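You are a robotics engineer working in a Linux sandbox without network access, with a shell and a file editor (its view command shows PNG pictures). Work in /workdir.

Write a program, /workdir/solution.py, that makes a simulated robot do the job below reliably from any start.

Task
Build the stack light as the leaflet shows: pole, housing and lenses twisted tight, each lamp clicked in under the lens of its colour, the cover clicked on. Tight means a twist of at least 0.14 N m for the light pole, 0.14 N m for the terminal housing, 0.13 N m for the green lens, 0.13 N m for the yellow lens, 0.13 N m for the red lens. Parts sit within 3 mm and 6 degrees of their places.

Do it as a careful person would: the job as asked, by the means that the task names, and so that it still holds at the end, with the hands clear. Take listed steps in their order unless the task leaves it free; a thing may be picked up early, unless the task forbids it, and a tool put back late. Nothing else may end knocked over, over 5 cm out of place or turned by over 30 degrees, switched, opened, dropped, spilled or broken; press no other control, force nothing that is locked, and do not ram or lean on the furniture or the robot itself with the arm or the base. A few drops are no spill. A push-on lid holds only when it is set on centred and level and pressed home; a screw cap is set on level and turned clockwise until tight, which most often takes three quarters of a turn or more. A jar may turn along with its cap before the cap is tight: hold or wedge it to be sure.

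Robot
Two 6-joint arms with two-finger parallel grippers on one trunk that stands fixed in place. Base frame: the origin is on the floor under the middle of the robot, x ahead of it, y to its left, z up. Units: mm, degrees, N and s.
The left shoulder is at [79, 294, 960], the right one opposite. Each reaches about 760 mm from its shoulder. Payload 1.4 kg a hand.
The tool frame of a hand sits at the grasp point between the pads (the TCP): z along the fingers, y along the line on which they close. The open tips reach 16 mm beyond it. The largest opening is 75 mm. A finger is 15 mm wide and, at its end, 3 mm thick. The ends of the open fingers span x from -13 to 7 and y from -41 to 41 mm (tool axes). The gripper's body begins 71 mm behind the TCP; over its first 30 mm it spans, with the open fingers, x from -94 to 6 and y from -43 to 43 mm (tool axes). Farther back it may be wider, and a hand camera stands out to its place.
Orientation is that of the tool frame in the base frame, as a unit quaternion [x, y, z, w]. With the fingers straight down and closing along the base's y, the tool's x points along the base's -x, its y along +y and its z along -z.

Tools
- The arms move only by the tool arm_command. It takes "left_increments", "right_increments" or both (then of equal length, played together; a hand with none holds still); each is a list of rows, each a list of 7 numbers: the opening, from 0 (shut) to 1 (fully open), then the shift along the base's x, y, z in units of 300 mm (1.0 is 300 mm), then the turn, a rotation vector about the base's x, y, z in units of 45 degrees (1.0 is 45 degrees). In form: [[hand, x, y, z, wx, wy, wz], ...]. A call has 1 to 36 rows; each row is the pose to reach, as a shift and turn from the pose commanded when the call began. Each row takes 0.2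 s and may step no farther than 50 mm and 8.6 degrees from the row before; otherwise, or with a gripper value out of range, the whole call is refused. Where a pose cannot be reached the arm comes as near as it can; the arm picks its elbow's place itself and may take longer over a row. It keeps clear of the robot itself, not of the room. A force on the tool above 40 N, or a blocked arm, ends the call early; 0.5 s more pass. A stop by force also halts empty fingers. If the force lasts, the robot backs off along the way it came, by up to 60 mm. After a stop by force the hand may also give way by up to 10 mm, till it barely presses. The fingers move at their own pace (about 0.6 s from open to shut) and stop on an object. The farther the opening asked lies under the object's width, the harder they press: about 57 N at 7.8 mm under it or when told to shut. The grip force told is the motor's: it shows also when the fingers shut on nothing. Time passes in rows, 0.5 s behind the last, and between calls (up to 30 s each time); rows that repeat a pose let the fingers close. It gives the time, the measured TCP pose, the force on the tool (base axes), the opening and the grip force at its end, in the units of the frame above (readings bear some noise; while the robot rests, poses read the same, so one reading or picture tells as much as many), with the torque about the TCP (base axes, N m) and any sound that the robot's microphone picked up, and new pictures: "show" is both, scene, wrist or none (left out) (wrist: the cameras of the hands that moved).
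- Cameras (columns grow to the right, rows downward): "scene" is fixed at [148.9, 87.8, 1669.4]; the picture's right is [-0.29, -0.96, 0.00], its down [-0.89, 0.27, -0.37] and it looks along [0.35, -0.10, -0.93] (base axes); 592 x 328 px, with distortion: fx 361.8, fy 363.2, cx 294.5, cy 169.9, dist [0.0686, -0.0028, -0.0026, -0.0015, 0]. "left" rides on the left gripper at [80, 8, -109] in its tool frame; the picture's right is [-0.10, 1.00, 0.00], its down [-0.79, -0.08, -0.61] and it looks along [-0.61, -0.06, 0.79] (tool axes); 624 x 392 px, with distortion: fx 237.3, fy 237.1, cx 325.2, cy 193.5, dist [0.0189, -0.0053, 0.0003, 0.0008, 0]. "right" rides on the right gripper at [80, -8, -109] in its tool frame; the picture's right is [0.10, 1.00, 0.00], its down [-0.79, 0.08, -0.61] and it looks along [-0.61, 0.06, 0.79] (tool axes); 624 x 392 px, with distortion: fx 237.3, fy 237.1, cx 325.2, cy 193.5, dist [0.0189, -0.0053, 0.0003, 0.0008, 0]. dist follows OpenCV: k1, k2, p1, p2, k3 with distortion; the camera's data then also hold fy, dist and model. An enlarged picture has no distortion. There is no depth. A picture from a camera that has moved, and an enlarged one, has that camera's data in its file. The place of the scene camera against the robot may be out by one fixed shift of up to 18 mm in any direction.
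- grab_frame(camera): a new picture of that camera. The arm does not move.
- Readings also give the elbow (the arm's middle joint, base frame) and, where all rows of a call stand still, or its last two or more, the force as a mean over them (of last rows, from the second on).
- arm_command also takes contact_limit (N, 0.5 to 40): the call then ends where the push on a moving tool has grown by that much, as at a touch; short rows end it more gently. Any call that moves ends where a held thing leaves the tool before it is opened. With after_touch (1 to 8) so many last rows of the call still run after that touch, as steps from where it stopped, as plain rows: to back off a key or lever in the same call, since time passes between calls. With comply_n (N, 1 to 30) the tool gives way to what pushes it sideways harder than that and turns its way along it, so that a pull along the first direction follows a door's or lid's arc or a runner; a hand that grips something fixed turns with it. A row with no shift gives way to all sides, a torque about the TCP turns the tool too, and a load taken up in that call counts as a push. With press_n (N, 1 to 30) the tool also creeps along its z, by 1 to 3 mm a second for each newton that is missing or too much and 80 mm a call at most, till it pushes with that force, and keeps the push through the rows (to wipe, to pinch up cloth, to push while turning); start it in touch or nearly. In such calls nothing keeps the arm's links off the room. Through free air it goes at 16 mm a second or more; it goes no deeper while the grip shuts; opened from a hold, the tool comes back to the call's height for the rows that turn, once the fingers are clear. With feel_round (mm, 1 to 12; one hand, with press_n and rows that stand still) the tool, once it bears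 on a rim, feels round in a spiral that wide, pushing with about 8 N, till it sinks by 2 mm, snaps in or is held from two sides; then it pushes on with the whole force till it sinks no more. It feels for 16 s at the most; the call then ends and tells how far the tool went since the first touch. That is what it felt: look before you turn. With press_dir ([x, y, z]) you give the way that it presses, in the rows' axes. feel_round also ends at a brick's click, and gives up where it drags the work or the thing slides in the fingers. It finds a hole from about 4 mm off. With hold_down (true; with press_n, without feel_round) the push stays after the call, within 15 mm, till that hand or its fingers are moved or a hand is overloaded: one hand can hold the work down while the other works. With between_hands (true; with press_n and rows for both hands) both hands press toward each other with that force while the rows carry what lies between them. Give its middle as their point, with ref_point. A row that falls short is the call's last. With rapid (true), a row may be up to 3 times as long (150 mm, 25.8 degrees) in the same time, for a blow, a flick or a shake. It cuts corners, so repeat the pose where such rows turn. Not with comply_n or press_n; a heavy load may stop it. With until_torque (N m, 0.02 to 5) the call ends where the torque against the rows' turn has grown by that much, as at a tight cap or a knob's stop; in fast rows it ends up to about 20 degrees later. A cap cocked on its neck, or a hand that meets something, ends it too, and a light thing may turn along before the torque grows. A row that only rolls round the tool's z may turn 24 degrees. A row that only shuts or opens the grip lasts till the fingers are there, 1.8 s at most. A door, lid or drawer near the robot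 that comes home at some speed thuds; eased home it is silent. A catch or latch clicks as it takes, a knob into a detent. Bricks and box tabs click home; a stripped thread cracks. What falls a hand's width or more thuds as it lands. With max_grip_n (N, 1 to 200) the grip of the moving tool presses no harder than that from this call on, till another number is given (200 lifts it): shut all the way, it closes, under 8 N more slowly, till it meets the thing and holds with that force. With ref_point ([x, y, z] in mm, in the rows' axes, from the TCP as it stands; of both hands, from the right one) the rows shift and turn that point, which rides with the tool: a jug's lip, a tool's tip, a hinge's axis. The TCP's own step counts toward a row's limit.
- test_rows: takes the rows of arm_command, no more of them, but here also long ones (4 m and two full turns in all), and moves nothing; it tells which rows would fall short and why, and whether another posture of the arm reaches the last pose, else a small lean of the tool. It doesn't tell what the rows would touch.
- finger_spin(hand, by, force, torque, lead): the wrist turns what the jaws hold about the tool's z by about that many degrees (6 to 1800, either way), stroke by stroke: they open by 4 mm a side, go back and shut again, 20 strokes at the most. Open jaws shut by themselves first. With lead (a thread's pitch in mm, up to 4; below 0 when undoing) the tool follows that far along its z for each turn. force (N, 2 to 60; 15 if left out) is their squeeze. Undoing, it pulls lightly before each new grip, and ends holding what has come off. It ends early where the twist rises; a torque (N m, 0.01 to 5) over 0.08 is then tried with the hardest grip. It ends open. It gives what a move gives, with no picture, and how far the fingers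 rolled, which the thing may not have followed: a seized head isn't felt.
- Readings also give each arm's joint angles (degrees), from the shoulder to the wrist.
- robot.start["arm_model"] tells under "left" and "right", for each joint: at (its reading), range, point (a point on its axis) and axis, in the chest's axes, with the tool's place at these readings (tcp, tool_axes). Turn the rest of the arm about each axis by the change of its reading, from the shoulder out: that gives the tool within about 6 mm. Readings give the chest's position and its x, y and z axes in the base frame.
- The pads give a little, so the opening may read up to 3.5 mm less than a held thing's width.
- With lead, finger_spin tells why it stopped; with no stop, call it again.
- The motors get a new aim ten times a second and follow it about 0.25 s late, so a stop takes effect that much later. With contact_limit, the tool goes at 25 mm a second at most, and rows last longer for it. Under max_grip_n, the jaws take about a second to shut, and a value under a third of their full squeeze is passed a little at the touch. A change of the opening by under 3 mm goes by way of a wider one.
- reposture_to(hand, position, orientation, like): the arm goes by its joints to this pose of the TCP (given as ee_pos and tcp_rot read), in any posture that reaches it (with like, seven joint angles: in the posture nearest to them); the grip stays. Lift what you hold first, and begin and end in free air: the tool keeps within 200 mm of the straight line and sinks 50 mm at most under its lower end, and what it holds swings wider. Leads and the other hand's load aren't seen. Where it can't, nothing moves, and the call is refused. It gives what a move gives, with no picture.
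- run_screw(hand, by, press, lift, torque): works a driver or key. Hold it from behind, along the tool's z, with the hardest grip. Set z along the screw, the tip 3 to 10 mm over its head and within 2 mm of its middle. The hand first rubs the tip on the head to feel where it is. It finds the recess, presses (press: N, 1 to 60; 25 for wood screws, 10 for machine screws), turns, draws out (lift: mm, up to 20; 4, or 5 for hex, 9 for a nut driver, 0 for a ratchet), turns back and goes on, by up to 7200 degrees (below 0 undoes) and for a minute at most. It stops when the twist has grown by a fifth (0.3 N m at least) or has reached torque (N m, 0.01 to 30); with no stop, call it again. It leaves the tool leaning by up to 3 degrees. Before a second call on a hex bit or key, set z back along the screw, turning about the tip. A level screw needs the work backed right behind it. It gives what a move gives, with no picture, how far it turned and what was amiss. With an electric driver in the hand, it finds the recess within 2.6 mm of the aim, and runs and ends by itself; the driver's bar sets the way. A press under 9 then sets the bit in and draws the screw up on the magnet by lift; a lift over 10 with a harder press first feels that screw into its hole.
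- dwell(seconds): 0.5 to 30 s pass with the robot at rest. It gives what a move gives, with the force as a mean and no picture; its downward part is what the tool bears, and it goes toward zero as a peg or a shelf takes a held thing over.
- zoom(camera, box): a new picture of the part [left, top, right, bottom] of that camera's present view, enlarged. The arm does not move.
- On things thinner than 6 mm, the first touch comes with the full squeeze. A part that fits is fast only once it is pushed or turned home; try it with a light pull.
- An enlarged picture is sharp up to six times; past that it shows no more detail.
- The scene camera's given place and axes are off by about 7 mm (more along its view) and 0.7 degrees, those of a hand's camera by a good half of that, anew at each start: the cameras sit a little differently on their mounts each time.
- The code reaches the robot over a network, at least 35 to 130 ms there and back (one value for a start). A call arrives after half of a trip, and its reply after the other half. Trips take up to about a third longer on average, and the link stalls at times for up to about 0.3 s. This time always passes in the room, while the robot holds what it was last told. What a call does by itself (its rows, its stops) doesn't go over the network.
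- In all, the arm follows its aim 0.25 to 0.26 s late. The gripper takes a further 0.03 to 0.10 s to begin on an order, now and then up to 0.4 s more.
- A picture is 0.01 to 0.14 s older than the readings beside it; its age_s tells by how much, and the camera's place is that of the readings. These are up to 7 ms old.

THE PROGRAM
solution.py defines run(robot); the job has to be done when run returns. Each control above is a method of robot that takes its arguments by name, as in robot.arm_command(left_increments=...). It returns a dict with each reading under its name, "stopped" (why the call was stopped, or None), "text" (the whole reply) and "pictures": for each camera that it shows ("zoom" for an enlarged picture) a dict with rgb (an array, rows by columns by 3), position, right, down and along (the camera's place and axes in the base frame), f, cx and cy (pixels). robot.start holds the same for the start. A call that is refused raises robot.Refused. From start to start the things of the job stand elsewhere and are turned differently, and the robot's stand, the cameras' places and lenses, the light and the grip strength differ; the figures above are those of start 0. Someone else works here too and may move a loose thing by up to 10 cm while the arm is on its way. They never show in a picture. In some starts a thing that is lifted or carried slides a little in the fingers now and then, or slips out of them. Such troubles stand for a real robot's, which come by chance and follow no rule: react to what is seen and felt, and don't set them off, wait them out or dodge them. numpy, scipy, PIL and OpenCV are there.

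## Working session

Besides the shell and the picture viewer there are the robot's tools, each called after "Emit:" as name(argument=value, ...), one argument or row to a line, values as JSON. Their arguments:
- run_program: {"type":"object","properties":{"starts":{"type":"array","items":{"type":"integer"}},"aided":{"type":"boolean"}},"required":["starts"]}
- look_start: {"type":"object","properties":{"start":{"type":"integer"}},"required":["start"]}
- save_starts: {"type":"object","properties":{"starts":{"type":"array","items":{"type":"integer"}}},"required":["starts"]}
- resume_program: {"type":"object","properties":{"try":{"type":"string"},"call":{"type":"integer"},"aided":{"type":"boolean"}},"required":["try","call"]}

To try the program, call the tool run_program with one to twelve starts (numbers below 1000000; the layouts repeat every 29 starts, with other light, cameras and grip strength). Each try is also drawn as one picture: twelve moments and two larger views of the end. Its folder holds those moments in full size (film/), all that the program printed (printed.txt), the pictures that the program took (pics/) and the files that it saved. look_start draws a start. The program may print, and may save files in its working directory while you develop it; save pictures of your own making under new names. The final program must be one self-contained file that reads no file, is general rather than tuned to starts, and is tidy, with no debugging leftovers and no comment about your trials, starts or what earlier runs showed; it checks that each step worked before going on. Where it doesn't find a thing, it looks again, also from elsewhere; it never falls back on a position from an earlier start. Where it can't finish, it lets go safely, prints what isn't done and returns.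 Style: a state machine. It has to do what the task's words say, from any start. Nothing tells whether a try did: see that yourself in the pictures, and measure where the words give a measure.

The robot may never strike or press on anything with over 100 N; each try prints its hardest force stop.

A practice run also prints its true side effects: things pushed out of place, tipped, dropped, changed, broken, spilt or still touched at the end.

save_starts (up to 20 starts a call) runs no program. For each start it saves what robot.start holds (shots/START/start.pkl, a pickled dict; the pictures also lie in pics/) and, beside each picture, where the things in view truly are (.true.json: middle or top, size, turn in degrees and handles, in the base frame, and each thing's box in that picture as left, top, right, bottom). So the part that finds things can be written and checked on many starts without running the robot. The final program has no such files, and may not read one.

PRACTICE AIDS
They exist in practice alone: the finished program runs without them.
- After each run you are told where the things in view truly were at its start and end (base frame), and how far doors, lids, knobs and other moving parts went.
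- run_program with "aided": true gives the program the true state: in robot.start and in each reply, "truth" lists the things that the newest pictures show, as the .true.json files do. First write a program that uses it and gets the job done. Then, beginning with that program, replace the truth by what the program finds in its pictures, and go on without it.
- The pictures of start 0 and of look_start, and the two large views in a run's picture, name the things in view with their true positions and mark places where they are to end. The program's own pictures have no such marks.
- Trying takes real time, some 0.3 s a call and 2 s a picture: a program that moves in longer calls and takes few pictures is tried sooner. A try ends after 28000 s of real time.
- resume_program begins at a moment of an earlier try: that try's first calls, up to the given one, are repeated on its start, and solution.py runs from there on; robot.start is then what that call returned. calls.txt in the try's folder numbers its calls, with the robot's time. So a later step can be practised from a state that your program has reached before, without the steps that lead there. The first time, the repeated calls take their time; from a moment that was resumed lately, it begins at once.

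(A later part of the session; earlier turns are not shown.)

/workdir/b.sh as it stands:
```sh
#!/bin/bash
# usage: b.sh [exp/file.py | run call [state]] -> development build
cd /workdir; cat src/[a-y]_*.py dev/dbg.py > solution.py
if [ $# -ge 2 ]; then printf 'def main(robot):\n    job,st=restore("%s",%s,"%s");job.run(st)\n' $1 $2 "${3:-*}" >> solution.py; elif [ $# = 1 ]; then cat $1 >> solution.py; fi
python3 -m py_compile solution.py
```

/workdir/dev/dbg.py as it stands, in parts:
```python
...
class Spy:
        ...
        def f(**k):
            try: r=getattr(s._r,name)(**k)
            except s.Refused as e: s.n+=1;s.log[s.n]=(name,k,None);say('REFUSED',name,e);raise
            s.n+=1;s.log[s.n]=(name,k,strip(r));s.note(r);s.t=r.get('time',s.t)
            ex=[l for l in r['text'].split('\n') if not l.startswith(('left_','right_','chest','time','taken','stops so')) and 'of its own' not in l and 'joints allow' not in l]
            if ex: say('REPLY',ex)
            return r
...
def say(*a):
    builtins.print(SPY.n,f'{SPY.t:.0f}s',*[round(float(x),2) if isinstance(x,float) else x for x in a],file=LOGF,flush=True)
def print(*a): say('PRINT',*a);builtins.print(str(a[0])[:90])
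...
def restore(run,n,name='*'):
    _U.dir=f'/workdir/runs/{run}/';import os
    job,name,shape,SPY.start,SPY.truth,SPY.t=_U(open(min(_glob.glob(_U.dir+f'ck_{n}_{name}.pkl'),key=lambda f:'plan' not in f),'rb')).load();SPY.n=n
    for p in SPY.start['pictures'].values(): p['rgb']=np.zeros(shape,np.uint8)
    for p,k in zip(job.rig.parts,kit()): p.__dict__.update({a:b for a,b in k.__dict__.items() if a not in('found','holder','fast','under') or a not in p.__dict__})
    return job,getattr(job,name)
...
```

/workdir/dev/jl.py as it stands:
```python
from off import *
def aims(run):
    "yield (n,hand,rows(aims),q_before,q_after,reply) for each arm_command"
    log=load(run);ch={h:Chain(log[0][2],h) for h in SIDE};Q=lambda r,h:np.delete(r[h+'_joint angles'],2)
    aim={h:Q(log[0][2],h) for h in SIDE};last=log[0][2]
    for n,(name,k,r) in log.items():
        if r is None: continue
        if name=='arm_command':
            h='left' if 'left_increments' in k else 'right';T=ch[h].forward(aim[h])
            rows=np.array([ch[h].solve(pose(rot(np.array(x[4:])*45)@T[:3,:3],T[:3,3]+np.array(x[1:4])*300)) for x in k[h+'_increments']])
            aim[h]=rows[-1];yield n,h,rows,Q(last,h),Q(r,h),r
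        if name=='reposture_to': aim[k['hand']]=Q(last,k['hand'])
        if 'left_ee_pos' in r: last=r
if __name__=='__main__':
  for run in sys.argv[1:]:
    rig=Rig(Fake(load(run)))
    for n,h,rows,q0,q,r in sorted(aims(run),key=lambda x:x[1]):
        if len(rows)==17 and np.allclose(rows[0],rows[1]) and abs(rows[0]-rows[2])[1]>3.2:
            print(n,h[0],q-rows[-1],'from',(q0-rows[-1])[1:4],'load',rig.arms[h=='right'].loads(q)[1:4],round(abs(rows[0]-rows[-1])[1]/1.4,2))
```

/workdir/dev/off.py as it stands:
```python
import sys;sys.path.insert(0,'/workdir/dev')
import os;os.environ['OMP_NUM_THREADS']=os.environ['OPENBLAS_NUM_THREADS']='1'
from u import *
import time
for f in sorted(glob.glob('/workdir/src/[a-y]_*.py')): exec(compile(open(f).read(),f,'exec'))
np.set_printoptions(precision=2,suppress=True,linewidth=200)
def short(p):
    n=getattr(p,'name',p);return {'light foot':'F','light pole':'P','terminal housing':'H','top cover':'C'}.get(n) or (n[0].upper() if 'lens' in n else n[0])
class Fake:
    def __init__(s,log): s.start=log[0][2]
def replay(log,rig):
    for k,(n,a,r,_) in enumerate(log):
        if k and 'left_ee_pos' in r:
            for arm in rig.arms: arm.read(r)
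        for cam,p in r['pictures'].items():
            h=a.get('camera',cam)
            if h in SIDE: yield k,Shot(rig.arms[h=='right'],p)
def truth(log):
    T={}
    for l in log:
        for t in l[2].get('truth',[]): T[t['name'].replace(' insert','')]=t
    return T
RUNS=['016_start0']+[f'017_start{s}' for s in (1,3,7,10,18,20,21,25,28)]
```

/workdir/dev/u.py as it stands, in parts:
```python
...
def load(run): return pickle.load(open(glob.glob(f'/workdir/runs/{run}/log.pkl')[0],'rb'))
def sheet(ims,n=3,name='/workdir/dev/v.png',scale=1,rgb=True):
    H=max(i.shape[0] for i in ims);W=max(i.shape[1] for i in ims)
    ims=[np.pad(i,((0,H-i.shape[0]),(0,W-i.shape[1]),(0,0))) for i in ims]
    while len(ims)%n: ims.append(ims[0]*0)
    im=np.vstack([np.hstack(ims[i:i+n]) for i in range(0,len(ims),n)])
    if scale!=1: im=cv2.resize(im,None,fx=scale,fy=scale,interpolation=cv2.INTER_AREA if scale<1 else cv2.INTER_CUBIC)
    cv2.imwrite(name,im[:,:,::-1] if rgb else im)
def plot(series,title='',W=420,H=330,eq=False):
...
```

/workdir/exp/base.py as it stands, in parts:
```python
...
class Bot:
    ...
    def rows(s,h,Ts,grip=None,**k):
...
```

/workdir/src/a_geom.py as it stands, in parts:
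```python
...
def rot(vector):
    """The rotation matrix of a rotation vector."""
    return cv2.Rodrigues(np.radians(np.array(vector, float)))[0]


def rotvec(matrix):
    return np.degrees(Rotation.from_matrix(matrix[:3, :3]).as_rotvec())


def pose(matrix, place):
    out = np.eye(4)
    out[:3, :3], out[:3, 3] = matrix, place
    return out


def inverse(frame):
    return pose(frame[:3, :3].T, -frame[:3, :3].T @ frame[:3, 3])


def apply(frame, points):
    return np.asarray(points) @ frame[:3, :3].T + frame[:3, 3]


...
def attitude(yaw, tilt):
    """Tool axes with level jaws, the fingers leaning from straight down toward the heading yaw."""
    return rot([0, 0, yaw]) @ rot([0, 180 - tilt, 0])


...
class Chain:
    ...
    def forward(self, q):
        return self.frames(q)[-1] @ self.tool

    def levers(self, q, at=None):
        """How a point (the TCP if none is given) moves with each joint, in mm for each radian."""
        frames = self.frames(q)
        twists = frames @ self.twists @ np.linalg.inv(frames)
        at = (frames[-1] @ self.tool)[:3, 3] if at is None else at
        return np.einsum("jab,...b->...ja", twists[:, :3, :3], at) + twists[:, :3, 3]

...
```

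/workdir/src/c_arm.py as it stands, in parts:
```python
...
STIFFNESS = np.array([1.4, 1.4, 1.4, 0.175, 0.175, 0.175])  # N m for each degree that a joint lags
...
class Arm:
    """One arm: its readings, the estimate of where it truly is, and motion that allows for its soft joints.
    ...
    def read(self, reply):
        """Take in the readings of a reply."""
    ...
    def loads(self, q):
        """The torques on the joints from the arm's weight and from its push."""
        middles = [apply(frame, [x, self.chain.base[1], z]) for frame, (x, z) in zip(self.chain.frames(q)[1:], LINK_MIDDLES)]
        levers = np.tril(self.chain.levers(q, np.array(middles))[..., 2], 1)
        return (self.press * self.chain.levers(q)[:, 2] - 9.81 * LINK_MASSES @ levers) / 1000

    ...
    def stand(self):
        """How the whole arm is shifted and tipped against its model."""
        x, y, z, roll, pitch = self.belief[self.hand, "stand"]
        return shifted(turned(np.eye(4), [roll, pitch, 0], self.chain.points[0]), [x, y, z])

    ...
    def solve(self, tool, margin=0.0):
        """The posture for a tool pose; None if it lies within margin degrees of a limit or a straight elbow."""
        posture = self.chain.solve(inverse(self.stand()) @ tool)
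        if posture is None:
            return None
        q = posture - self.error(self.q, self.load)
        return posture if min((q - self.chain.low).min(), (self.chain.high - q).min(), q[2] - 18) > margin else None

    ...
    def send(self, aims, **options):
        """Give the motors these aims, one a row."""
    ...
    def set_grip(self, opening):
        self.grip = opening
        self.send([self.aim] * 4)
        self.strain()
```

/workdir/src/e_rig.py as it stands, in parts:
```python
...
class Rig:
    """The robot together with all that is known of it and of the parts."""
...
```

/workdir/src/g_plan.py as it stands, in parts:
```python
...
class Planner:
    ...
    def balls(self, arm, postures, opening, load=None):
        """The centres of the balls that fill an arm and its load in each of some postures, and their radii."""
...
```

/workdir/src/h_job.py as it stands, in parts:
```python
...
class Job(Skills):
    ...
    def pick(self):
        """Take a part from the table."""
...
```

```bash
cd /workdir/dev; python3 - <<'E'
s=open('jl.py').read()
s=s.replace("rows=np.array([ch[h].solve(","rows=np.array([ok(ch[h].solve,").replace("def aims","def ok(f,x):\n    y=f(x);return np.full(6,np.nan) if y is None else y\ndef aims")
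s=s.replace(";T=ch[h].forward(aim[h])",";T=aim[h]").replace("aim={h:Q(log[0][2],h) for","aim={h:ch[h].forward(Q(log[0][2],h)) for").replace("aim[h]=rows[-1];","x=k[h+'_increments'][-1];aim[h]=pose(rot(np.array(x[4:])*45)@T[:3,:3],T[:3,3]+np.array(x[1:4])*300);").replace("=Q(last,k['hand'])","=ch[k['hand']].forward(Q(last,k['hand']))")
open('jl.py','w').write(s)
E
python3 jl.py 020_start28 020_start0 020_start3
```

```text
74 l [ 0.17  0.28  0.19  0.49  0.09 -0.04] from [-0.92 -0.61  3.49] load [6.56 4.75 0.95] 1.45
96 l [ 0.06 -0.02  0.08  0.12 -0.   -0.12] from [ 0.48  0.38 -0.08] load [7.48 4.21 0.23] 1.45
110 l [ 0.04  0.12  0.19  0.03 -0.09 -0.08] from [0.42 0.19 0.13] load [7.49 4.18 0.22] 1.45
124 l [ 0.07  0.11  0.07 -0.14  0.04  0.01] from [ 0.51 -0.13  0.36] load [7.51 4.18 0.23] 1.45
138 l [ 0.05  0.06  0.28 -0.2   0.05 -0.01] from [0.36 0.18 0.1 ] load [7.49 4.16 0.23] 1.45
152 l [ 0.02  0.03  0.39 -0.21 -0.05 -0.05] from [ 0.33  0.29 -0.01] load [7.5  4.14 0.23] 1.45
166 l [ 0.14  0.2   0.2   0.07  0.14 -0.04] from [0.3  0.1  0.17] load [7.52 4.12 0.22] 1.45
199 l [-0.04  0.42  0.21  0.47  0.03 -0.16] from [-0.18 -1.39  3.77] load [6.23 5.27 0.96] 1.45
234 l [ 0.09  0.27  0.24 -0.03  0.05 -0.16] from [ 0.27  0.34 -0.33] load [7.29 4.62 0.22] 1.45
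248 l [ 0.03  0.18  0.33 -0.21 -0.1  -0.02] from [ 0.38  0.13 -0.11] load [7.29 4.62 0.22] 1.45
262 l [ 0.14  0.17  0.15 -0.12  0.05  0.05] from [ 0.37  0.05 -0.02] load [7.31 4.62 0.23] 1.45
276 l [ 0.17  0.14  0.45 -0.3  -0.03 -0.12] from [ 0.64 -0.35  0.4 ] load [7.3  4.6  0.22] 1.45
290 l [ 0.16  0.23  0.13 -0.06 -0.01  0.03] from [ 0.53 -0.07  0.04] load [7.32 4.6  0.22] 1.45
304 l [0.22 0.22 0.13 0.02 0.07 0.19] from [ 0.42 -0.07  0.22] load [7.33 4.58 0.22] 1.45
336 l [ 0.03  0.43 -0.09  0.24  0.08  0.03] from [ 0.63 -2.39  3.84] load [6.19 5.67 0.96] 1.45
430 l [ 0.    0.44  0.17 -0.04 -0.05 -0.13] from [ 0.64 -0.23  0.06] load [7.2  4.94 0.22] 1.45
464 l [ 0.04  0.27  0.08  0.23  0.01 -0.02] from [ 0.27 -1.62  2.43] load [5.9  5.97 0.97] 1.45
575 l [ 0.13  0.22  0.11  0.01  0.04 -0.16] from [ 0.72 -0.19 -0.09] load [6.95 5.21 0.22] 1.45
634 l [-0.02  0.26  0.12  0.14 -0.05  0.11] from [ 1.16 -3.08  3.44] load [5.77 6.04 0.94] 1.45
703 l [-0.    0.49  0.06  0.38  0.    0.02] from [ 1.59 -2.44  2.98] load [5.7  6.07 0.97] 1.45
379 r [-0.07  0.71  0.36  0.47 -0.05 -0.  ] from [ 0.71 -1.34  2.37] load [10.45  5.96  0.98] 1.45
395 r [ 0.16  0.67  0.4   0.23  0.   -0.06] from [ 1.07 -2.    2.93] load [10.45  5.97  0.99] 1.45
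514 r [-0.11  0.84  0.22  0.51 -0.19  0.05] from [ 1.84 -2.08  3.11] load [10.41  6.06  0.96] 1.45
540 r [-0.03  1.04 -0.15  0.53 -0.06 -0.05] from [ 1.14 -2.25  2.83] load [10.44  6.06  0.96] 1.45
50 l [-0.    0.15  0.22  0.5  -0.03 -0.09] from [-0.85 -0.48  3.3 ] load [6.21 4.59 0.89] 1.45
74 l [-0.02  0.24 -0.05  0.06  0.01  0.03] from [ 0.24  0.25 -0.14] load [7.18 4.02 0.14] 1.45
88 l [ 0.05  0.2   0.43 -0.18 -0.01  0.03] from [0.2  0.13 0.12] load [7.14 3.97 0.13] 1.45
102 l [ 0.05  0.36  0.16 -0.04  0.05 -0.01] from [-0.04  0.26 -0.04] load [7.18 3.97 0.13] 1.45
116 l [-0.13  0.1   0.38 -0.08 -0.02 -0.2 ] from [-0.    0.08  0.12] load [7.15 3.96 0.13] 1.45
130 l [-0.15  0.17  0.2  -0.03  0.07 -0.19] from [-0.03 -0.    0.27] load [7.18 3.95 0.14] 1.45
144 l [ 0.04  0.13  0.24 -0.02  0.   -0.22] from [0.03 0.04 0.18] load [7.18 3.94 0.14] 1.45
```

```bash
cd /workdir/dev; sed -i 's/len(rows)==17/len(rows)==15/' jl.py; python3 jl.py 020_start28 020_start0 020_start3
```

```text
37 l [-0.04 -0.07  0.3   0.14  0.11 -0.06] from [-0.77  0.1   1.04] load [8.27 4.38 0.94] 1.3
59 l [-0.03  0.19  0.27 -0.02 -0.02 -0.15] from [-0.71 -0.03  1.08] load [7.23 4.19 0.93] 1.3
61 l [-0.    0.12  0.25 -0.12  0.05 -0.04] from [ 0.22  0.35 -0.02] load [7.24 4.22 0.93] 1.3
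182 l [-0.04  0.34  0.36 -0.12 -0.05 -0.09] from [-0.96  0.26  0.68] load [11.27  5.21  0.95] 1.3
184 l [-0.08  0.32  0.5  -0.24 -0.06 -0.2 ] from [ 0.42  0.4  -0.14] load [11.26  5.22  0.95] 1.3
186 l [ 0.02  0.32  0.31 -0.12  0.09 -0.08] from [ 0.32  0.51 -0.22] load [11.28  5.23  0.95] 1.3
319 l [ 0.02  0.1  -0.06  0.28  0.03 -0.06] from [-1.    0.04  0.58] load [12.19  5.52  0.95] 1.3
321 l [-0.04  0.13 -0.    0.01  0.11 -0.02] from [ 0.13 -0.    0.31] load [12.2   5.53  0.95] 1.3
323 l [ 0.04  0.11 -0.09  0.2   0.01  0.04] from [ 0.11  0.01 -0.  ] load [12.2   5.53  0.95] 1.3
447 l [-0.04  0.   -0.74  0.64  0.14 -0.02] from [-0.7  -0.84  1.24] load [13.88  6.    0.97] 1.3
449 l [-0.06  0.02  0.   -0.01 -0.09 -0.12] from [ 0.02 -0.7   0.69] load [13.87  5.99  0.97] 1.3
451 l [ 0.04  0.   -0.43  0.5   0.   -0.12] from [0.   0.07 0.  ] load [13.87  6.    0.97] 1.3
621 l [-0.05  0.29 -0.03  0.26  0.17  0.03] from [-0.91  0.27  0.86] load [11.17  5.24  0.95] 1.3
659 l [ 0.14 -0.29 -0.21  0.27  0.13 -0.04] from [-0.99 -0.01  0.57] load [14.62  6.41  1.44] 1.3
661 l [ 0.05 -0.18 -0.47  0.39  0.15  0.07] from [-0.18 -0.27  0.29] load [14.62  6.42  1.45] 1.3
663 l [ 0.   -0.15 -0.58  0.56 -0.   -0.04] from [-0.15 -0.48  0.36] load [14.62  6.42  1.44] 1.3
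686 l [-0.12 -0.2  -0.02  0.28 -0.12 -0.09] from [-0.8  -0.22  0.48] load [12.29  5.58  0.95] 1.3
688 l [-0.09 -0.13  0.04  0.14 -0.01 -0.03] from [-0.13  0.04  0.24] load [12.29  5.58  0.95] 1.3
690 l [-0.08 -0.13  0.16 -0.   -0.13 -0.09] from [-0.13  0.06  0.1 ] load [12.28  5.58  0.95] 1.3
361 r [ 0.14  0.04 -0.16  0.28  0.16  0.08] from [-1.06  0.34  0.68] load [12.51  5.61  0.96] 1.3
363 r [-0.09  0.14  0.62 -0.33  0.09  0.08] from [ 0.14 -0.08  0.17] load [12.48  5.58  0.95] 1.3
365 r [ 0.02  0.14 -0.31  0.29  0.03  0.08] from [ 0.14  0.69 -0.41] load [12.52  5.63  0.96] 1.3
498 r [0.19 0.33 0.25 0.14 0.06 0.02] from [-0.97  0.55  0.74] load [7.6  4.13 0.79] 1.3
500 r [ 0.02  0.3  -0.05  0.14  0.13 -0.05] from [0.5  0.25 0.04] load [7.62 4.17 0.8 ] 1.3
594 r [ 0.18 -0.13 -0.52  0.38 -0.03  0.1 ] from [-1.33  0.58  1.08] load [14.67  6.43  1.55] 1.3
596 r [ 0.15 -0.01 -0.15  0.24 -0.13  0.03] from [-0.01 -0.55  0.44] load [14.66  6.42  1.55] 1.3
598 r [ 0.09  0.08 -0.57  0.44 -0.11  0.02] from [-0.02 -0.07  0.24] load [14.67  6.43  1.55] 1.3
37 l [ 0.12  0.13  0.22 -0.17  0.01 -0.04] from [-0.77  0.32  0.53] load [10.21  4.91  0.87] 1.3
37 l [-0.08 -0.27  0.72 -0.31 -0.23 -0.01] from [-1.17  0.42  0.49] load [14.23  6.21  1.4 ] 1.3
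```

```bash
cd /workdir/dev; cat > j2.py <<'E'
from jl import *
ims=[]
for run in ('020_start28','020_start0'):
  rig=Rig(Fake(load(run)));D=[[[] for _ in range(4)] for j in range(6)]
  for n,h,rows,q0,q,r in aims(run):
    if len(rows)<3 or np.isnan(rows).any() or r[h+'_grip_force']>5 or not np.allclose(rows[-1],rows[-2]): continue
    L=rig.arms[h=='right'].loads(q)
    for j in range(6):
        d=rows[-1,j]-rows[max(-6,-len(rows)),j]
        if abs(q[j]-q0[j])>1 and d*(q[j]-q0[j])>0 and abs(d)>.5: D[j][int(d>0)+2*(h=='right')].append((L[j] if j in(1,2,3) else L[1],rows[-1,j]-q[j]))
  for j in range(5): ims.append(plot([np.array(d).reshape(-1,2).T for d in D[j]],f'{run} j{j+1}',W=330,H=300))
sheet(ims,5)
E
python3 j2.py
```

```text
(no output)
```

View /workdir/dev/v.png

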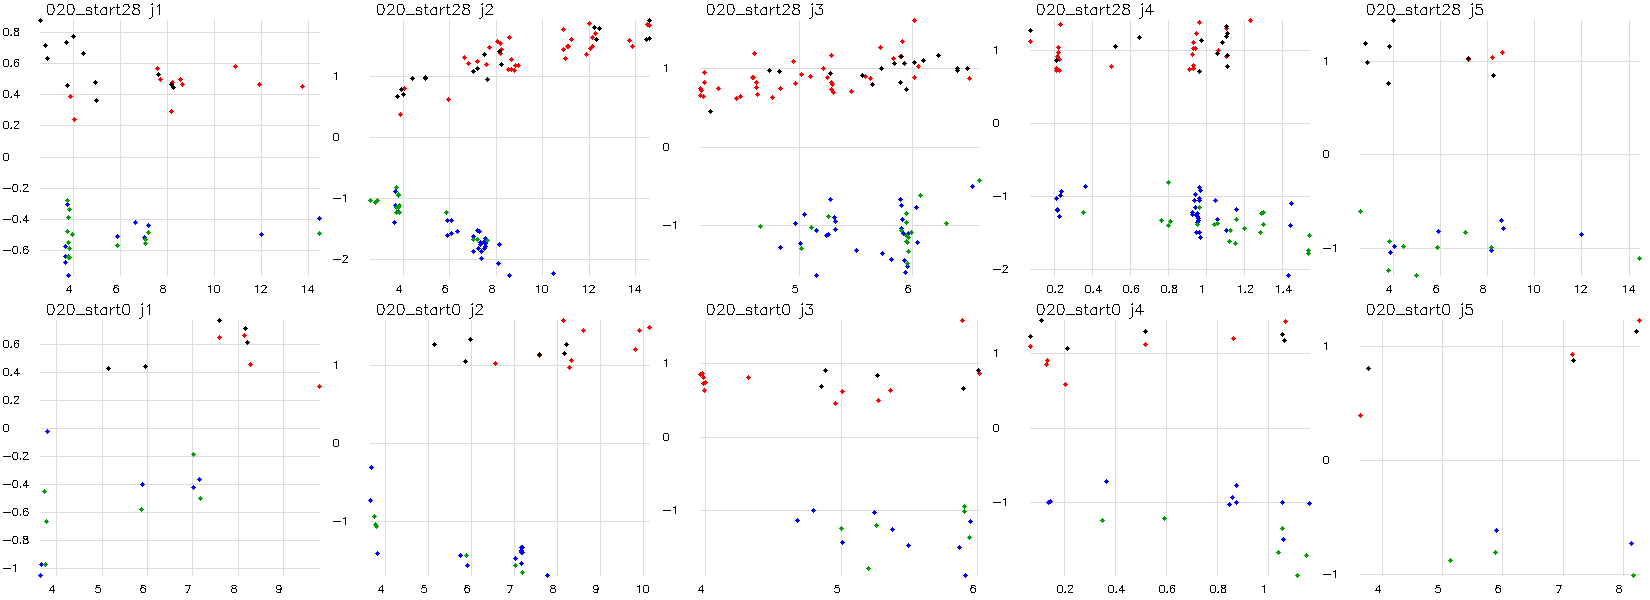

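```bash
cd /workdir/dev; grep -l "was blocked" ../runs/*/log.txt ../runs/*/printed.txt; cat > j3.py <<'E'
from jl import *
import jl
l0=load
def ld(run):
    l=l0(run);return l if isinstance(l,dict) else {i:x[:3] for i,x in enumerate(l)}
jl.load=ld
for run in sys.argv[1:]:
  log=ld(run)
  if 'arm_model' not in log[0][2]: continue
  rig=Rig(Fake(log));out=[]
  for n,h,rows,q0,q,r in aims(run):
    ch=rig.arms[h=='right'].chain
    if np.isnan(rows).any(): continue
    d=lambda a,b:(round(np.linalg.norm((ch.forward(a)-ch.forward(b))[:3,3])),round(np.linalg.norm(rotvec(ch.forward(a)@inverse(ch.forward(b))))))
    if r['stopped']:
        print(run,n,r['stopped'][:60],r[h+'_contact_force'],'moved',d(q0,q),[d(a,q0) for a in rows],[d(a,q) for a in rows]);print(q0,q,rows[:10])
    else: out.append((d(rows[-1],q),n,(rows[-1]-q).round(1).tolist()))
  print(run,sorted(out)[-3:])
E
python3 j3.py 020_start3 009_start0 018_start0 011_start0 008_start0
```

```text
../runs/013_start0/log.txt
../runs/020_start3/log.txt
../runs/020_start3/printed.txt
020_start3 41 stopped in row 9 (left hand): the arm was blocked; the comma [-0.5, -0.6, -5.1] moved (42, 5) [(86, 11), (96, 11), (110, 11), (123, 12), (136, 12), (147, 12), (154, 12), (156, 12), (156, 12)] [(65, 16), (72, 16), (83, 17), (94, 17), (105, 17), (115, 17), (122, 17), (124, 17), (124, 17)]
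[25.3 70.5 52.6  8.8 90.4  1.2] [25.1 66.3 49.  21.8 90.3  1.1] [[25.29 65.85 50.54  4.76 90.29  1.21]
 [25.28 65.   50.08  5.83 90.28  1.2 ]
 [25.24 63.79 49.33  7.3  90.25  1.18]
 [25.19 62.48 48.77  9.14 90.21  1.14]
 [25.13 61.3  47.96 11.1  90.17  1.1 ]
 [25.09 60.41 47.06 12.86 90.14  1.07]
 [25.06 59.87 46.35 14.09 90.12  1.05]
 [25.05 59.69 46.1  14.52 90.11  1.04]
 [25.05 59.69 46.1  14.52 90.11  1.04]]
020_start3 [((15, 3), 2, [0.6, -0.5, -1.3, -1.3, -0.8, 0.9]), ((19, 1), 35, [0.3, 1.9, 0.2, -1.3, 1.1, 0.6]), ((75, 11), 40, [-0.0, -3.2, -1.9, -5.7, -0.1, 0.0])]
009_start0 [((34, 7), 170, [1.2, 4.3, 1.9, -2.6, 1.7, -4.3]), ((40, 6), 187, [0.1, 4.7, 2.6, -2.1, 2.2, 0.2]), ((41, 8), 188, [1.3, 5.4, 2.1, -3.0, 2.1, -5.1])]
018_start0 31 stopped in row 1 (left hand): the force on the tool passed i [0.0, -0.9, 0.1] moved (13, 3) [(32, 7), (32, 7), (32, 7)] [(19, 4), (19, 4), (19, 4)]
[ 16.7  26.2 132.7 -12.2  83.2  -8.4] [ 16.7  27.3 132.5 -16.   82.7  -8.2] [[ 16.48  29.28 131.26 -20.39  82.67  -8.59]
 [ 16.48  29.28 131.26 -20.39  82.67  -8.59]
 [ 16.48  29.28 131.26 -20.39  82.67  -8.59]]
018_start0 [((35, 8), 29, [-0.2, 4.2, -1.0, -10.8, -1.4, -0.2]), ((41, 7), 26, [-0.5, -0.0, -2.3, -5.0, -1.1, -0.6]), ((45, 8), 21, [0.3, -2.3, -2.7, -2.6, 0.3, 0.5])]
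011_start0 [((61, 10), 160, [-1.5, 5.6, 4.5, 0.1, -1.7, -1.0]), ((70, 12), 163, [-1.4, 6.6, 5.2, 0.4, -1.7, -1.1]), ((79, 14), 166, [-1.5, 7.2, 5.9, 0.8, -1.7, -1.1])]
008_start0 [((24, 3), 21, [0.2, -2.2, -1.6, 1.2, 0.0, 0.3]), ((25, 4), 52, [-0.8, -1.0, 2.1, 2.8, 0.4, 0.3]), ((26, 4), 50, [-1.0, -0.3, 2.2, 2.0, 0.4, 0.2])]
```

```bash
cd /workdir; mkdir -p exp_old; mv exp/* exp_old/; cat > exp/x1.py <<'E'
def main(robot):
    job,st=restore('020_start3',30,'pick');b=Arm.bear
    def stop(*a): raise KeyError
    Arm.bear=stop
    try: st()
    except KeyError: pass
    Arm.bear=b;a=job.transfer.pick.arm;ch=a.chain
    d=lambda x,y:(round(np.linalg.norm((ch.forward(x)-ch.forward(y))[:3,3])),round(np.linalg.norm(rotvec(ch.forward(x)@inverse(ch.forward(y)))),1))
    v=-ch.levers(a.q)[:,2]/1000/STIFFNESS
    def go(rows,tag):
        try: a.send(rows);say(tag,'ok',max(d(r,a.q) for r in rows),a.force);return True
        except Setback as e: say(tag,'STOP',max(d(r,a.q) for r in rows),a.force);return False
    q0=a.q.copy()
    for F in np.arange(5,14,.5):
        if not go([q0+v*F]*3,F): break
    q0=a.q.copy()
    for n in (1,2,4,8,16):
        if not go([q0+v*f for f in [4,8]+[F+2]*n+[8,4,0]],f'n{n}'): break
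    q0=a.q.copy();v=v*[1,1,1,.3,0,0]
    for F in np.arange(6,16,.7):
        if not go([q0+v*F]*3,F): break
    go([q0]*2,'back');a.set_grip(60)
    # self-collision margins
    R=job.rig.arms[1];pl=job.planner
    def test(T):
        S=R.chain.forward(R.aim);r=robot._r.test_rows(right_increments=[np.r_[1,(T-S)[:3,3]/300,rotvec(T@inverse(S))/45].tolist()]);return r['text']
    for y in(-100,-20):
      for yaw,tilt in((0,0),(0,20),(60,0),(60,25),(90,0),(90,25),(135,0),(135,25),(170,0),(170,25)):
        for x in range(330,140,-10):
            T=pose(attitude(yaw,tilt),[x,y,770]);q=R.chain.solve(T)
            if q is None or (q<R.chain.low).any() or (q>R.chain.high).any(): continue
            t=test(T)
            if 'short' in t and 'meet' in t:
                c,rr=pl.balls(R,[q],75);c=apply(inverse(R.stand()),c[0]);g=np.hypot(np.maximum(c[:,0]-180,0),np.maximum(c[:,2]-865,0))-rr
                say(y,yaw,tilt,x,round(g.min()),c[g.argmin()].round(),t[:110].replace('\n',' '));break
        else: say(y,yaw,tilt,'free',t[:80])
E
./b.sh exp/x1.py
```

```text
(no output)
```

Emit:
resume_program(
  try="020_start3",
  call=30,
  aided=true,
)

```text
start 3: the program ran to its end; ended at 139 s after 261 calls; force stops 0; side effects: none; picture: runs/021_start3/film.png
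truly, at the start (base frame, mm): light foot middle [657.0, 21.0, 754.0], turned -61.0 degrees; light pole middle [388.0, 218.0, 769.0], turned -156.0 degrees; terminal housing middle [350.0, 321.0, 760.0], turned 92.0 degrees; green lamp insert middle [527.0, -86.0, 757.0], turned 127.0 degrees; green lens middle [518.0, 173.0, 766.0], turned 164.0 degrees; yellow lamp insert middle [520.0, -38.0, 757.0], turned 113.0 degrees; yellow lens middle [475.0, 39.0, 766.0], turned 145.0 degrees; red lamp insert middle [596.0, -194.0, 757.0], turned -29.0 degrees; red lens middle [386.0, 9.0, 766.0], turned 22.0 degrees; top cover middle [277.0, 164.0, 747.0], turned -99.0 degrees; guard post middle [222.0, 319.0, 755.0], turned -45.0 degrees; guard post middle [169.0, 363.0, 755.0], turned -45.0 degrees; stack light leaflet middle [597.0, 350.0, 873.0], turned -48.0 degrees; guard post middle [117.0, 407.0, 755.0], turned -45.0 degrees; lamp holder middle [488.0, -113.0, 747.0], turned -45.0 degrees
truly, at the end (base frame, mm): light foot middle [657.0, 20.0, 754.0], turned -61.0 degrees; light pole middle [388.0, 218.0, 769.0], turned -156.0 degrees; green lamp insert middle [527.0, -86.0, 757.0], turned 127.0 degrees; green lens middle [518.0, 173.0, 766.0], turned 164.0 degrees; yellow lamp insert middle [520.0, -38.0, 757.0], turned 113.0 degrees; yellow lens middle [475.0, 39.0, 766.0], turned 145.0 degrees; red lamp insert middle [596.0, -194.0, 757.0], turned -29.0 degrees; red lens middle [386.0, 9.0, 766.0], turned 22.0 degrees; lamp holder middle [488.0, -113.0, 747.0], turned -45.0 degrees; stack light leaflet middle [597.0, 350.0, 873.0], turned -48.0 degrees
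```

```bash
cd /workdir; cut -c1-200 runs/021_start3/log.txt | tail -n +8
```

```text
41 70s 5.5 ok (56, 8.3) [1.9 0.  3.6]
42 71s 6.0 ok (61, 9.1) [0.  0.1 5.2]
43 72s 6.5 ok (66, 9.9) [-1.7  1.8  6.4]
44 74s 7.0 ok (71, 10.6) [-1.4  0.8  6.1]
45 75s 7.5 ok (76, 11.4) [-1.4  0.8  6.5]
46 76s 8.0 ok (81, 12.2) [0.4 0.2 7.7]
47 77s 8.5 ok (86, 12.9) [-0.3  0.4  7.8]
48 79s 9.0 ok (91, 13.7) [-1.3  1.3  7.9]
49 80s REPLY ['stopped in row 3 (left hand): the arm was blocked; the commanded pose is now the measured one']
50 81s 9.5 STOP (100, 15.0) [-2.1  1.1  1.9]
51 83s n1 ok (120, 18.1) [-2.3  0.7  0.5]
52 85s n2 ok (120, 18.2) [-1.6  0.3  0.8]
53 87s n4 ok (120, 18.2) [-2.   0.9  2.4]
54 91s n8 ok (120, 18.2) [-2.9  1.3  1.8]
55 95s n16 ok (120, 18.1) [-4.3  1.7  0.3]
56 97s 6.0 ok (48, 5.7) [-1.2  0.5  4.5]
57 98s 6.7 ok (54, 6.3) [-3.4  1.9  5. ]
58 99s 7.4 ok (59, 7.0) [-2.2  1.3  7. ]
59 100s 8.1 ok (65, 7.7) [-1.4  0.8  8.2]
60 102s 8.8 ok (70, 8.4) [-1.2  1.5 11.6]
61 103s 9.5 ok (76, 9.1) [-4.4  2.1 10.7]
62 104s 10.2 ok (81, 9.7) [-3.4  0.8 11.1]
63 105s 10.9 ok (87, 10.5) [-3.6  1.5 12.1]
64 106s 11.6 ok (93, 11.2) [-3.3  1.7 14.2]
65 108s 12.3 ok (98, 11.9) [-5.1  2.7 14.2]
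66 109s 13.0 ok (104, 12.6) [-5.3  2.9 15. ]
67 110s 13.7 ok (109, 13.2) [-4.9  2.1 15.6]
68 111s 14.4 ok (114, 14.0) [-8.8  4.8 18. ]
69 113s 15.1 ok (120, 14.8) [-6.2  3.1 18. ]
70 114s 15.8 ok (125, 15.4) [-6.5  3.2 19.4]
71 115s back ok (1, 0.2) [-3.3  1.5 -1. ]
72 117s -100 0 0 160 -17 [ 165. -146.  846.] right hand would fall short: row 1 (row 1: the arm would meet the robot's body; short by 19.0 mm and 1.0 degre
72 117s -100 0 20 290 -21 [ 173. -100.  855.] right hand would fall short: row 1 (row 1: the arm would meet the robot's body; short by 25.0 mm and 1.0 degre
72 117s -100 60 0 210 -17 [173. -73. 846.] right hand would fall short: row 1 (row 1: the arm would meet the robot's body; short by 20.0 mm and 4.0 degre
72 117s -100 60 25 230 -21 [ 168. -208.  845.] right hand would fall short: row 1 (row 1: the arm would meet the robot's body; short by 49.0 mm and 9.0 degre
72 117s -100 90 0 220 -17 [174. -16. 846.] right hand would fall short: row 1 (row 1: the arm would meet the robot's body; short by 16.0 mm and 4.0 degre
72 117s -100 90 25 220 -17 [174. -80. 863.] right hand would fall short: row 1 (row 1: the arm would meet the robot's body; short by 20.0 mm and 5.0 degre
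72 117s -100 135 0 260 -17 [168. -73. 846.] right hand would fall short: row 1 (row 1: the arm would meet the robot's body; short by 30.0 mm and 10.0 degr
72 117s -100 135 25 240 -11 [ 181. -109.  842.] right hand would fall short: row 1 (row 1: the arm would meet the robot's body; short by 14.0 mm and 5.0 degre
72 117s -100 170 0 free right hand would fall short: row 1 (row 1: joint 6 at its end (1 is at the shoul
72 117s -100 170 25 free right hand would fall short: row 1 (row 1: joint 6 at its end (1 is at the shoul
72 117s -20 0 0 160 -17 [165. -66. 846.] right hand would fall short: row 1 (row 1: the arm would meet the robot's body; short by 21.0 mm and 2.0 degre
72 117s -20 0 20 290 -21 [173. -20. 855.] right hand would fall short: row 1 (row 1: the arm would meet the robot's body; short by 27.0 mm and 1.0 degre
72 117s -20 60 0 210 -17 [173.   7. 846.] right hand would fall short: row 1 (row 1: the arm would meet the robot's body; short by 22.0 mm and 4.0 degre
72 117s -20 60 25 230 -21 [ 168. -128.  845.] right hand would fall short: row 1 (row 1: the arm would meet the robot's body; short by 55.0 mm and 8.0 degre
72 117s -20 90 0 220 -17 [174.  64. 846.] right hand would fall short: row 1 (row 1: the arm would meet the robot's body; short by 18.0 mm and 4.0 degre
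72 117s -20 90 25 220 -17 [174.   0. 863.] right hand would fall short: row 1 (row 1: the arm would meet the robot's body; short by 23.0 mm and 5.0 degre
72 117s -20 135 0 260 -17 [168.   7. 846.] right hand would fall short: row 1 (row 1: the arm would meet the robot's body; short by 34.0 mm and 10.0 degr
72 117s -20 135 25 240 -11 [181. -29. 842.] right hand would fall short: row 1 (row 1: the arm would meet the robot's body; short by 15.0 mm and 5.0 degre
72 117s -20 170 0 free right hand would fall short: row 1 (row 1: joint 6 at its end (1 is at the shoul
72 117s -20 170 25 free right hand would fall short: row 1 (row 1: joint 6 at its end (1 is at the shoul
72 117s real 121.74 cpu 1.54
```

```bash
cd /workdir/dev; cat > o.py <<'E'
from u import *
run=sys.argv[1];ims=[]
for n in sys.argv[2:]:
    f=glob.glob(f'/workdir/runs/{run}/pics/{int(n[1:]):03d}_*.png')[0] if n[0]=='r' else f'/tmp/o{int(n[1:]):04d}.jpg' if n[0]=='t' else f'/workdir/runs/{run}/o{int(n):04d}.jpg'
    im=cv2.imread(f);im=im[::-1,::-1].copy() if n[0]=='r' else im;cv2.putText(im,n,(5,20),0,.7,(0,0,255),2);ims.append(im)
sheet(ims,min(len(ims),2 if len(ims)==4 else 3),rgb=False,scale=1 if len(ims) in(1,2,4) else .8)
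E
python3 o.py 020_start28 664 671 673 491 705 712
```

```text
(no output)
```

View /workdir/dev/v.png

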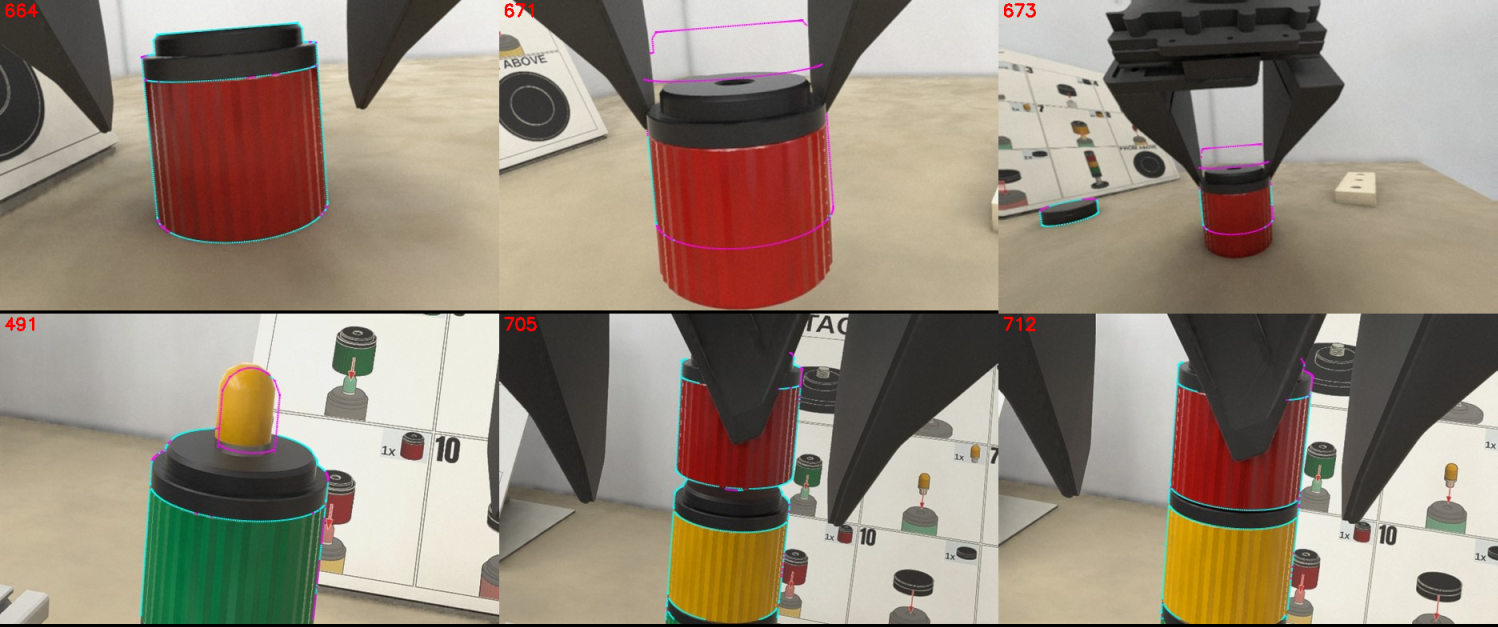

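```bash
cd /workdir/dev; python3 - <<'E'
from u import *
l=load('020_start28')
for n in range(664,680):
    name,k,r=l[n];t=[t for t in r.get('truth',[]) if t['name']=='red lens']
    print(n,name,r.get('time'),r.get('left_ee_pos'),r.get('left_opening'),r.get('left_grip_force'),r.get('left_contact_force'),[(x['centre'],x['tilt'],x['yaw']) for x in t])
E
grep -A3 '^4[89][0-9].*obs' ../runs/020_start28/log.txt | grep obs; python3 o.py 020_start28 481 482 490 353 344 345
```

```text
664 zoom None None None None None [([677.0, 23.0, 766.0], 0, -102.0)]
665 arm_command 1226.2 [674.5, 14.6, 786.6] 48.2 54.1 [-2.5, 0.3, 0.2] [([677.0, 22.0, 766.0], 0, -102.0)]
666 arm_command 1227.2 [674.9, 14.9, 787.2] 48.2 54.2 [-1.5, 0.4, -0.3] [([677.0, 22.0, 766.0], 0, -102.0)]
667 arm_command 1229.6 [674.9, 18.5, 846.5] 48.2 54.0 [-0.9, 0.2, -1.7] [([676.0, 23.0, 824.0], 1, -102.0)]
668 arm_command 1233.6 [674.8, 18.3, 847.9] 48.2 54.0 [0.2, 0.8, -1.6] [([676.0, 23.0, 825.0], 1, -102.0)]
669 arm_command 1237.5 [426.9, -48.9, 842.8] 47.9 53.7 [2.7, -2.9, -2.4] [([433.0, -38.0, 803.0], 2, -85.0)]
670 grab_frame None None None None None [([433.0, -39.0, 803.0], 2, -85.0)]
671 zoom None None None None None [([434.0, -39.0, 804.0], 2, -85.0)]
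672 arm_command 1240.0 [430.8, -55.3, 804.8] 47.9 53.8 [0.2, 1.4, 2.5] [([440.0, -44.0, 767.0], 2, -85.0)]
673 grab_frame None None None None None [([440.0, -44.0, 767.0], 2, -84.0)]
674 arm_command 1243.6 [434.4, -56.8, 805.6] 47.9 53.7 [-0.7, 0.2, 1.3] [([443.0, -47.0, 767.0], 3, -84.0)]
675 arm_command 1246.8 [434.8, -61.5, 804.5] 47.9 54.1 [-1.7, 2.7, 5.6] [([445.0, -50.0, 767.0], 4, -84.0)]
676 arm_command 1247.8 [436.2, -60.7, 806.0] 47.9 54.3 [-1.4, 1.4, 0.9] [([445.0, -50.0, 767.0], 4, -84.0)]
677 arm_command 1249.4 [436.6, -60.5, 806.1] 74.9 0.0 [-0.4, 0.0, 0.6] [([445.0, -50.0, 766.0], 0, -85.0)]
678 arm_command 1252.4 [438.4, -56.1, 869.2] 74.9 0.1 [0.1, 0.4, -2.9] [([445.0, -50.0, 766.0], 0, -85.0)]
679 zoom None None None None None [([445.0, -50.0, 766.0], 0, -85.0)]
481 910s obs left x2.5 H0.96 G0.94 y0.78 Y0.94 R0.99 C1.00
482 910s obs right x5.5 G0.82 y0.63
485 913s obs left x2.5 H1.00 G0.96 y0.82 Y0.95 R0.98 C1.00
486 913s obs right x5.5 G0.78 y0.56
490 920s obs left x2.7 F0.95 H0.58 G0.96 y0.99 C1.00
491 920s obs right x5.6 G0.80 y0.00
493 924s obs right x1.0 F1.00 P0.86 H0.95 G0.97 y0.85 Y0.96 R0.76 C0.83
494 924s obs right x2.1 Y0.90
497 928s obs right x2.1 Y0.94
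499 932s obs right x2.1 Y0.93
501 936s obs right x2.0 Y0.93
```

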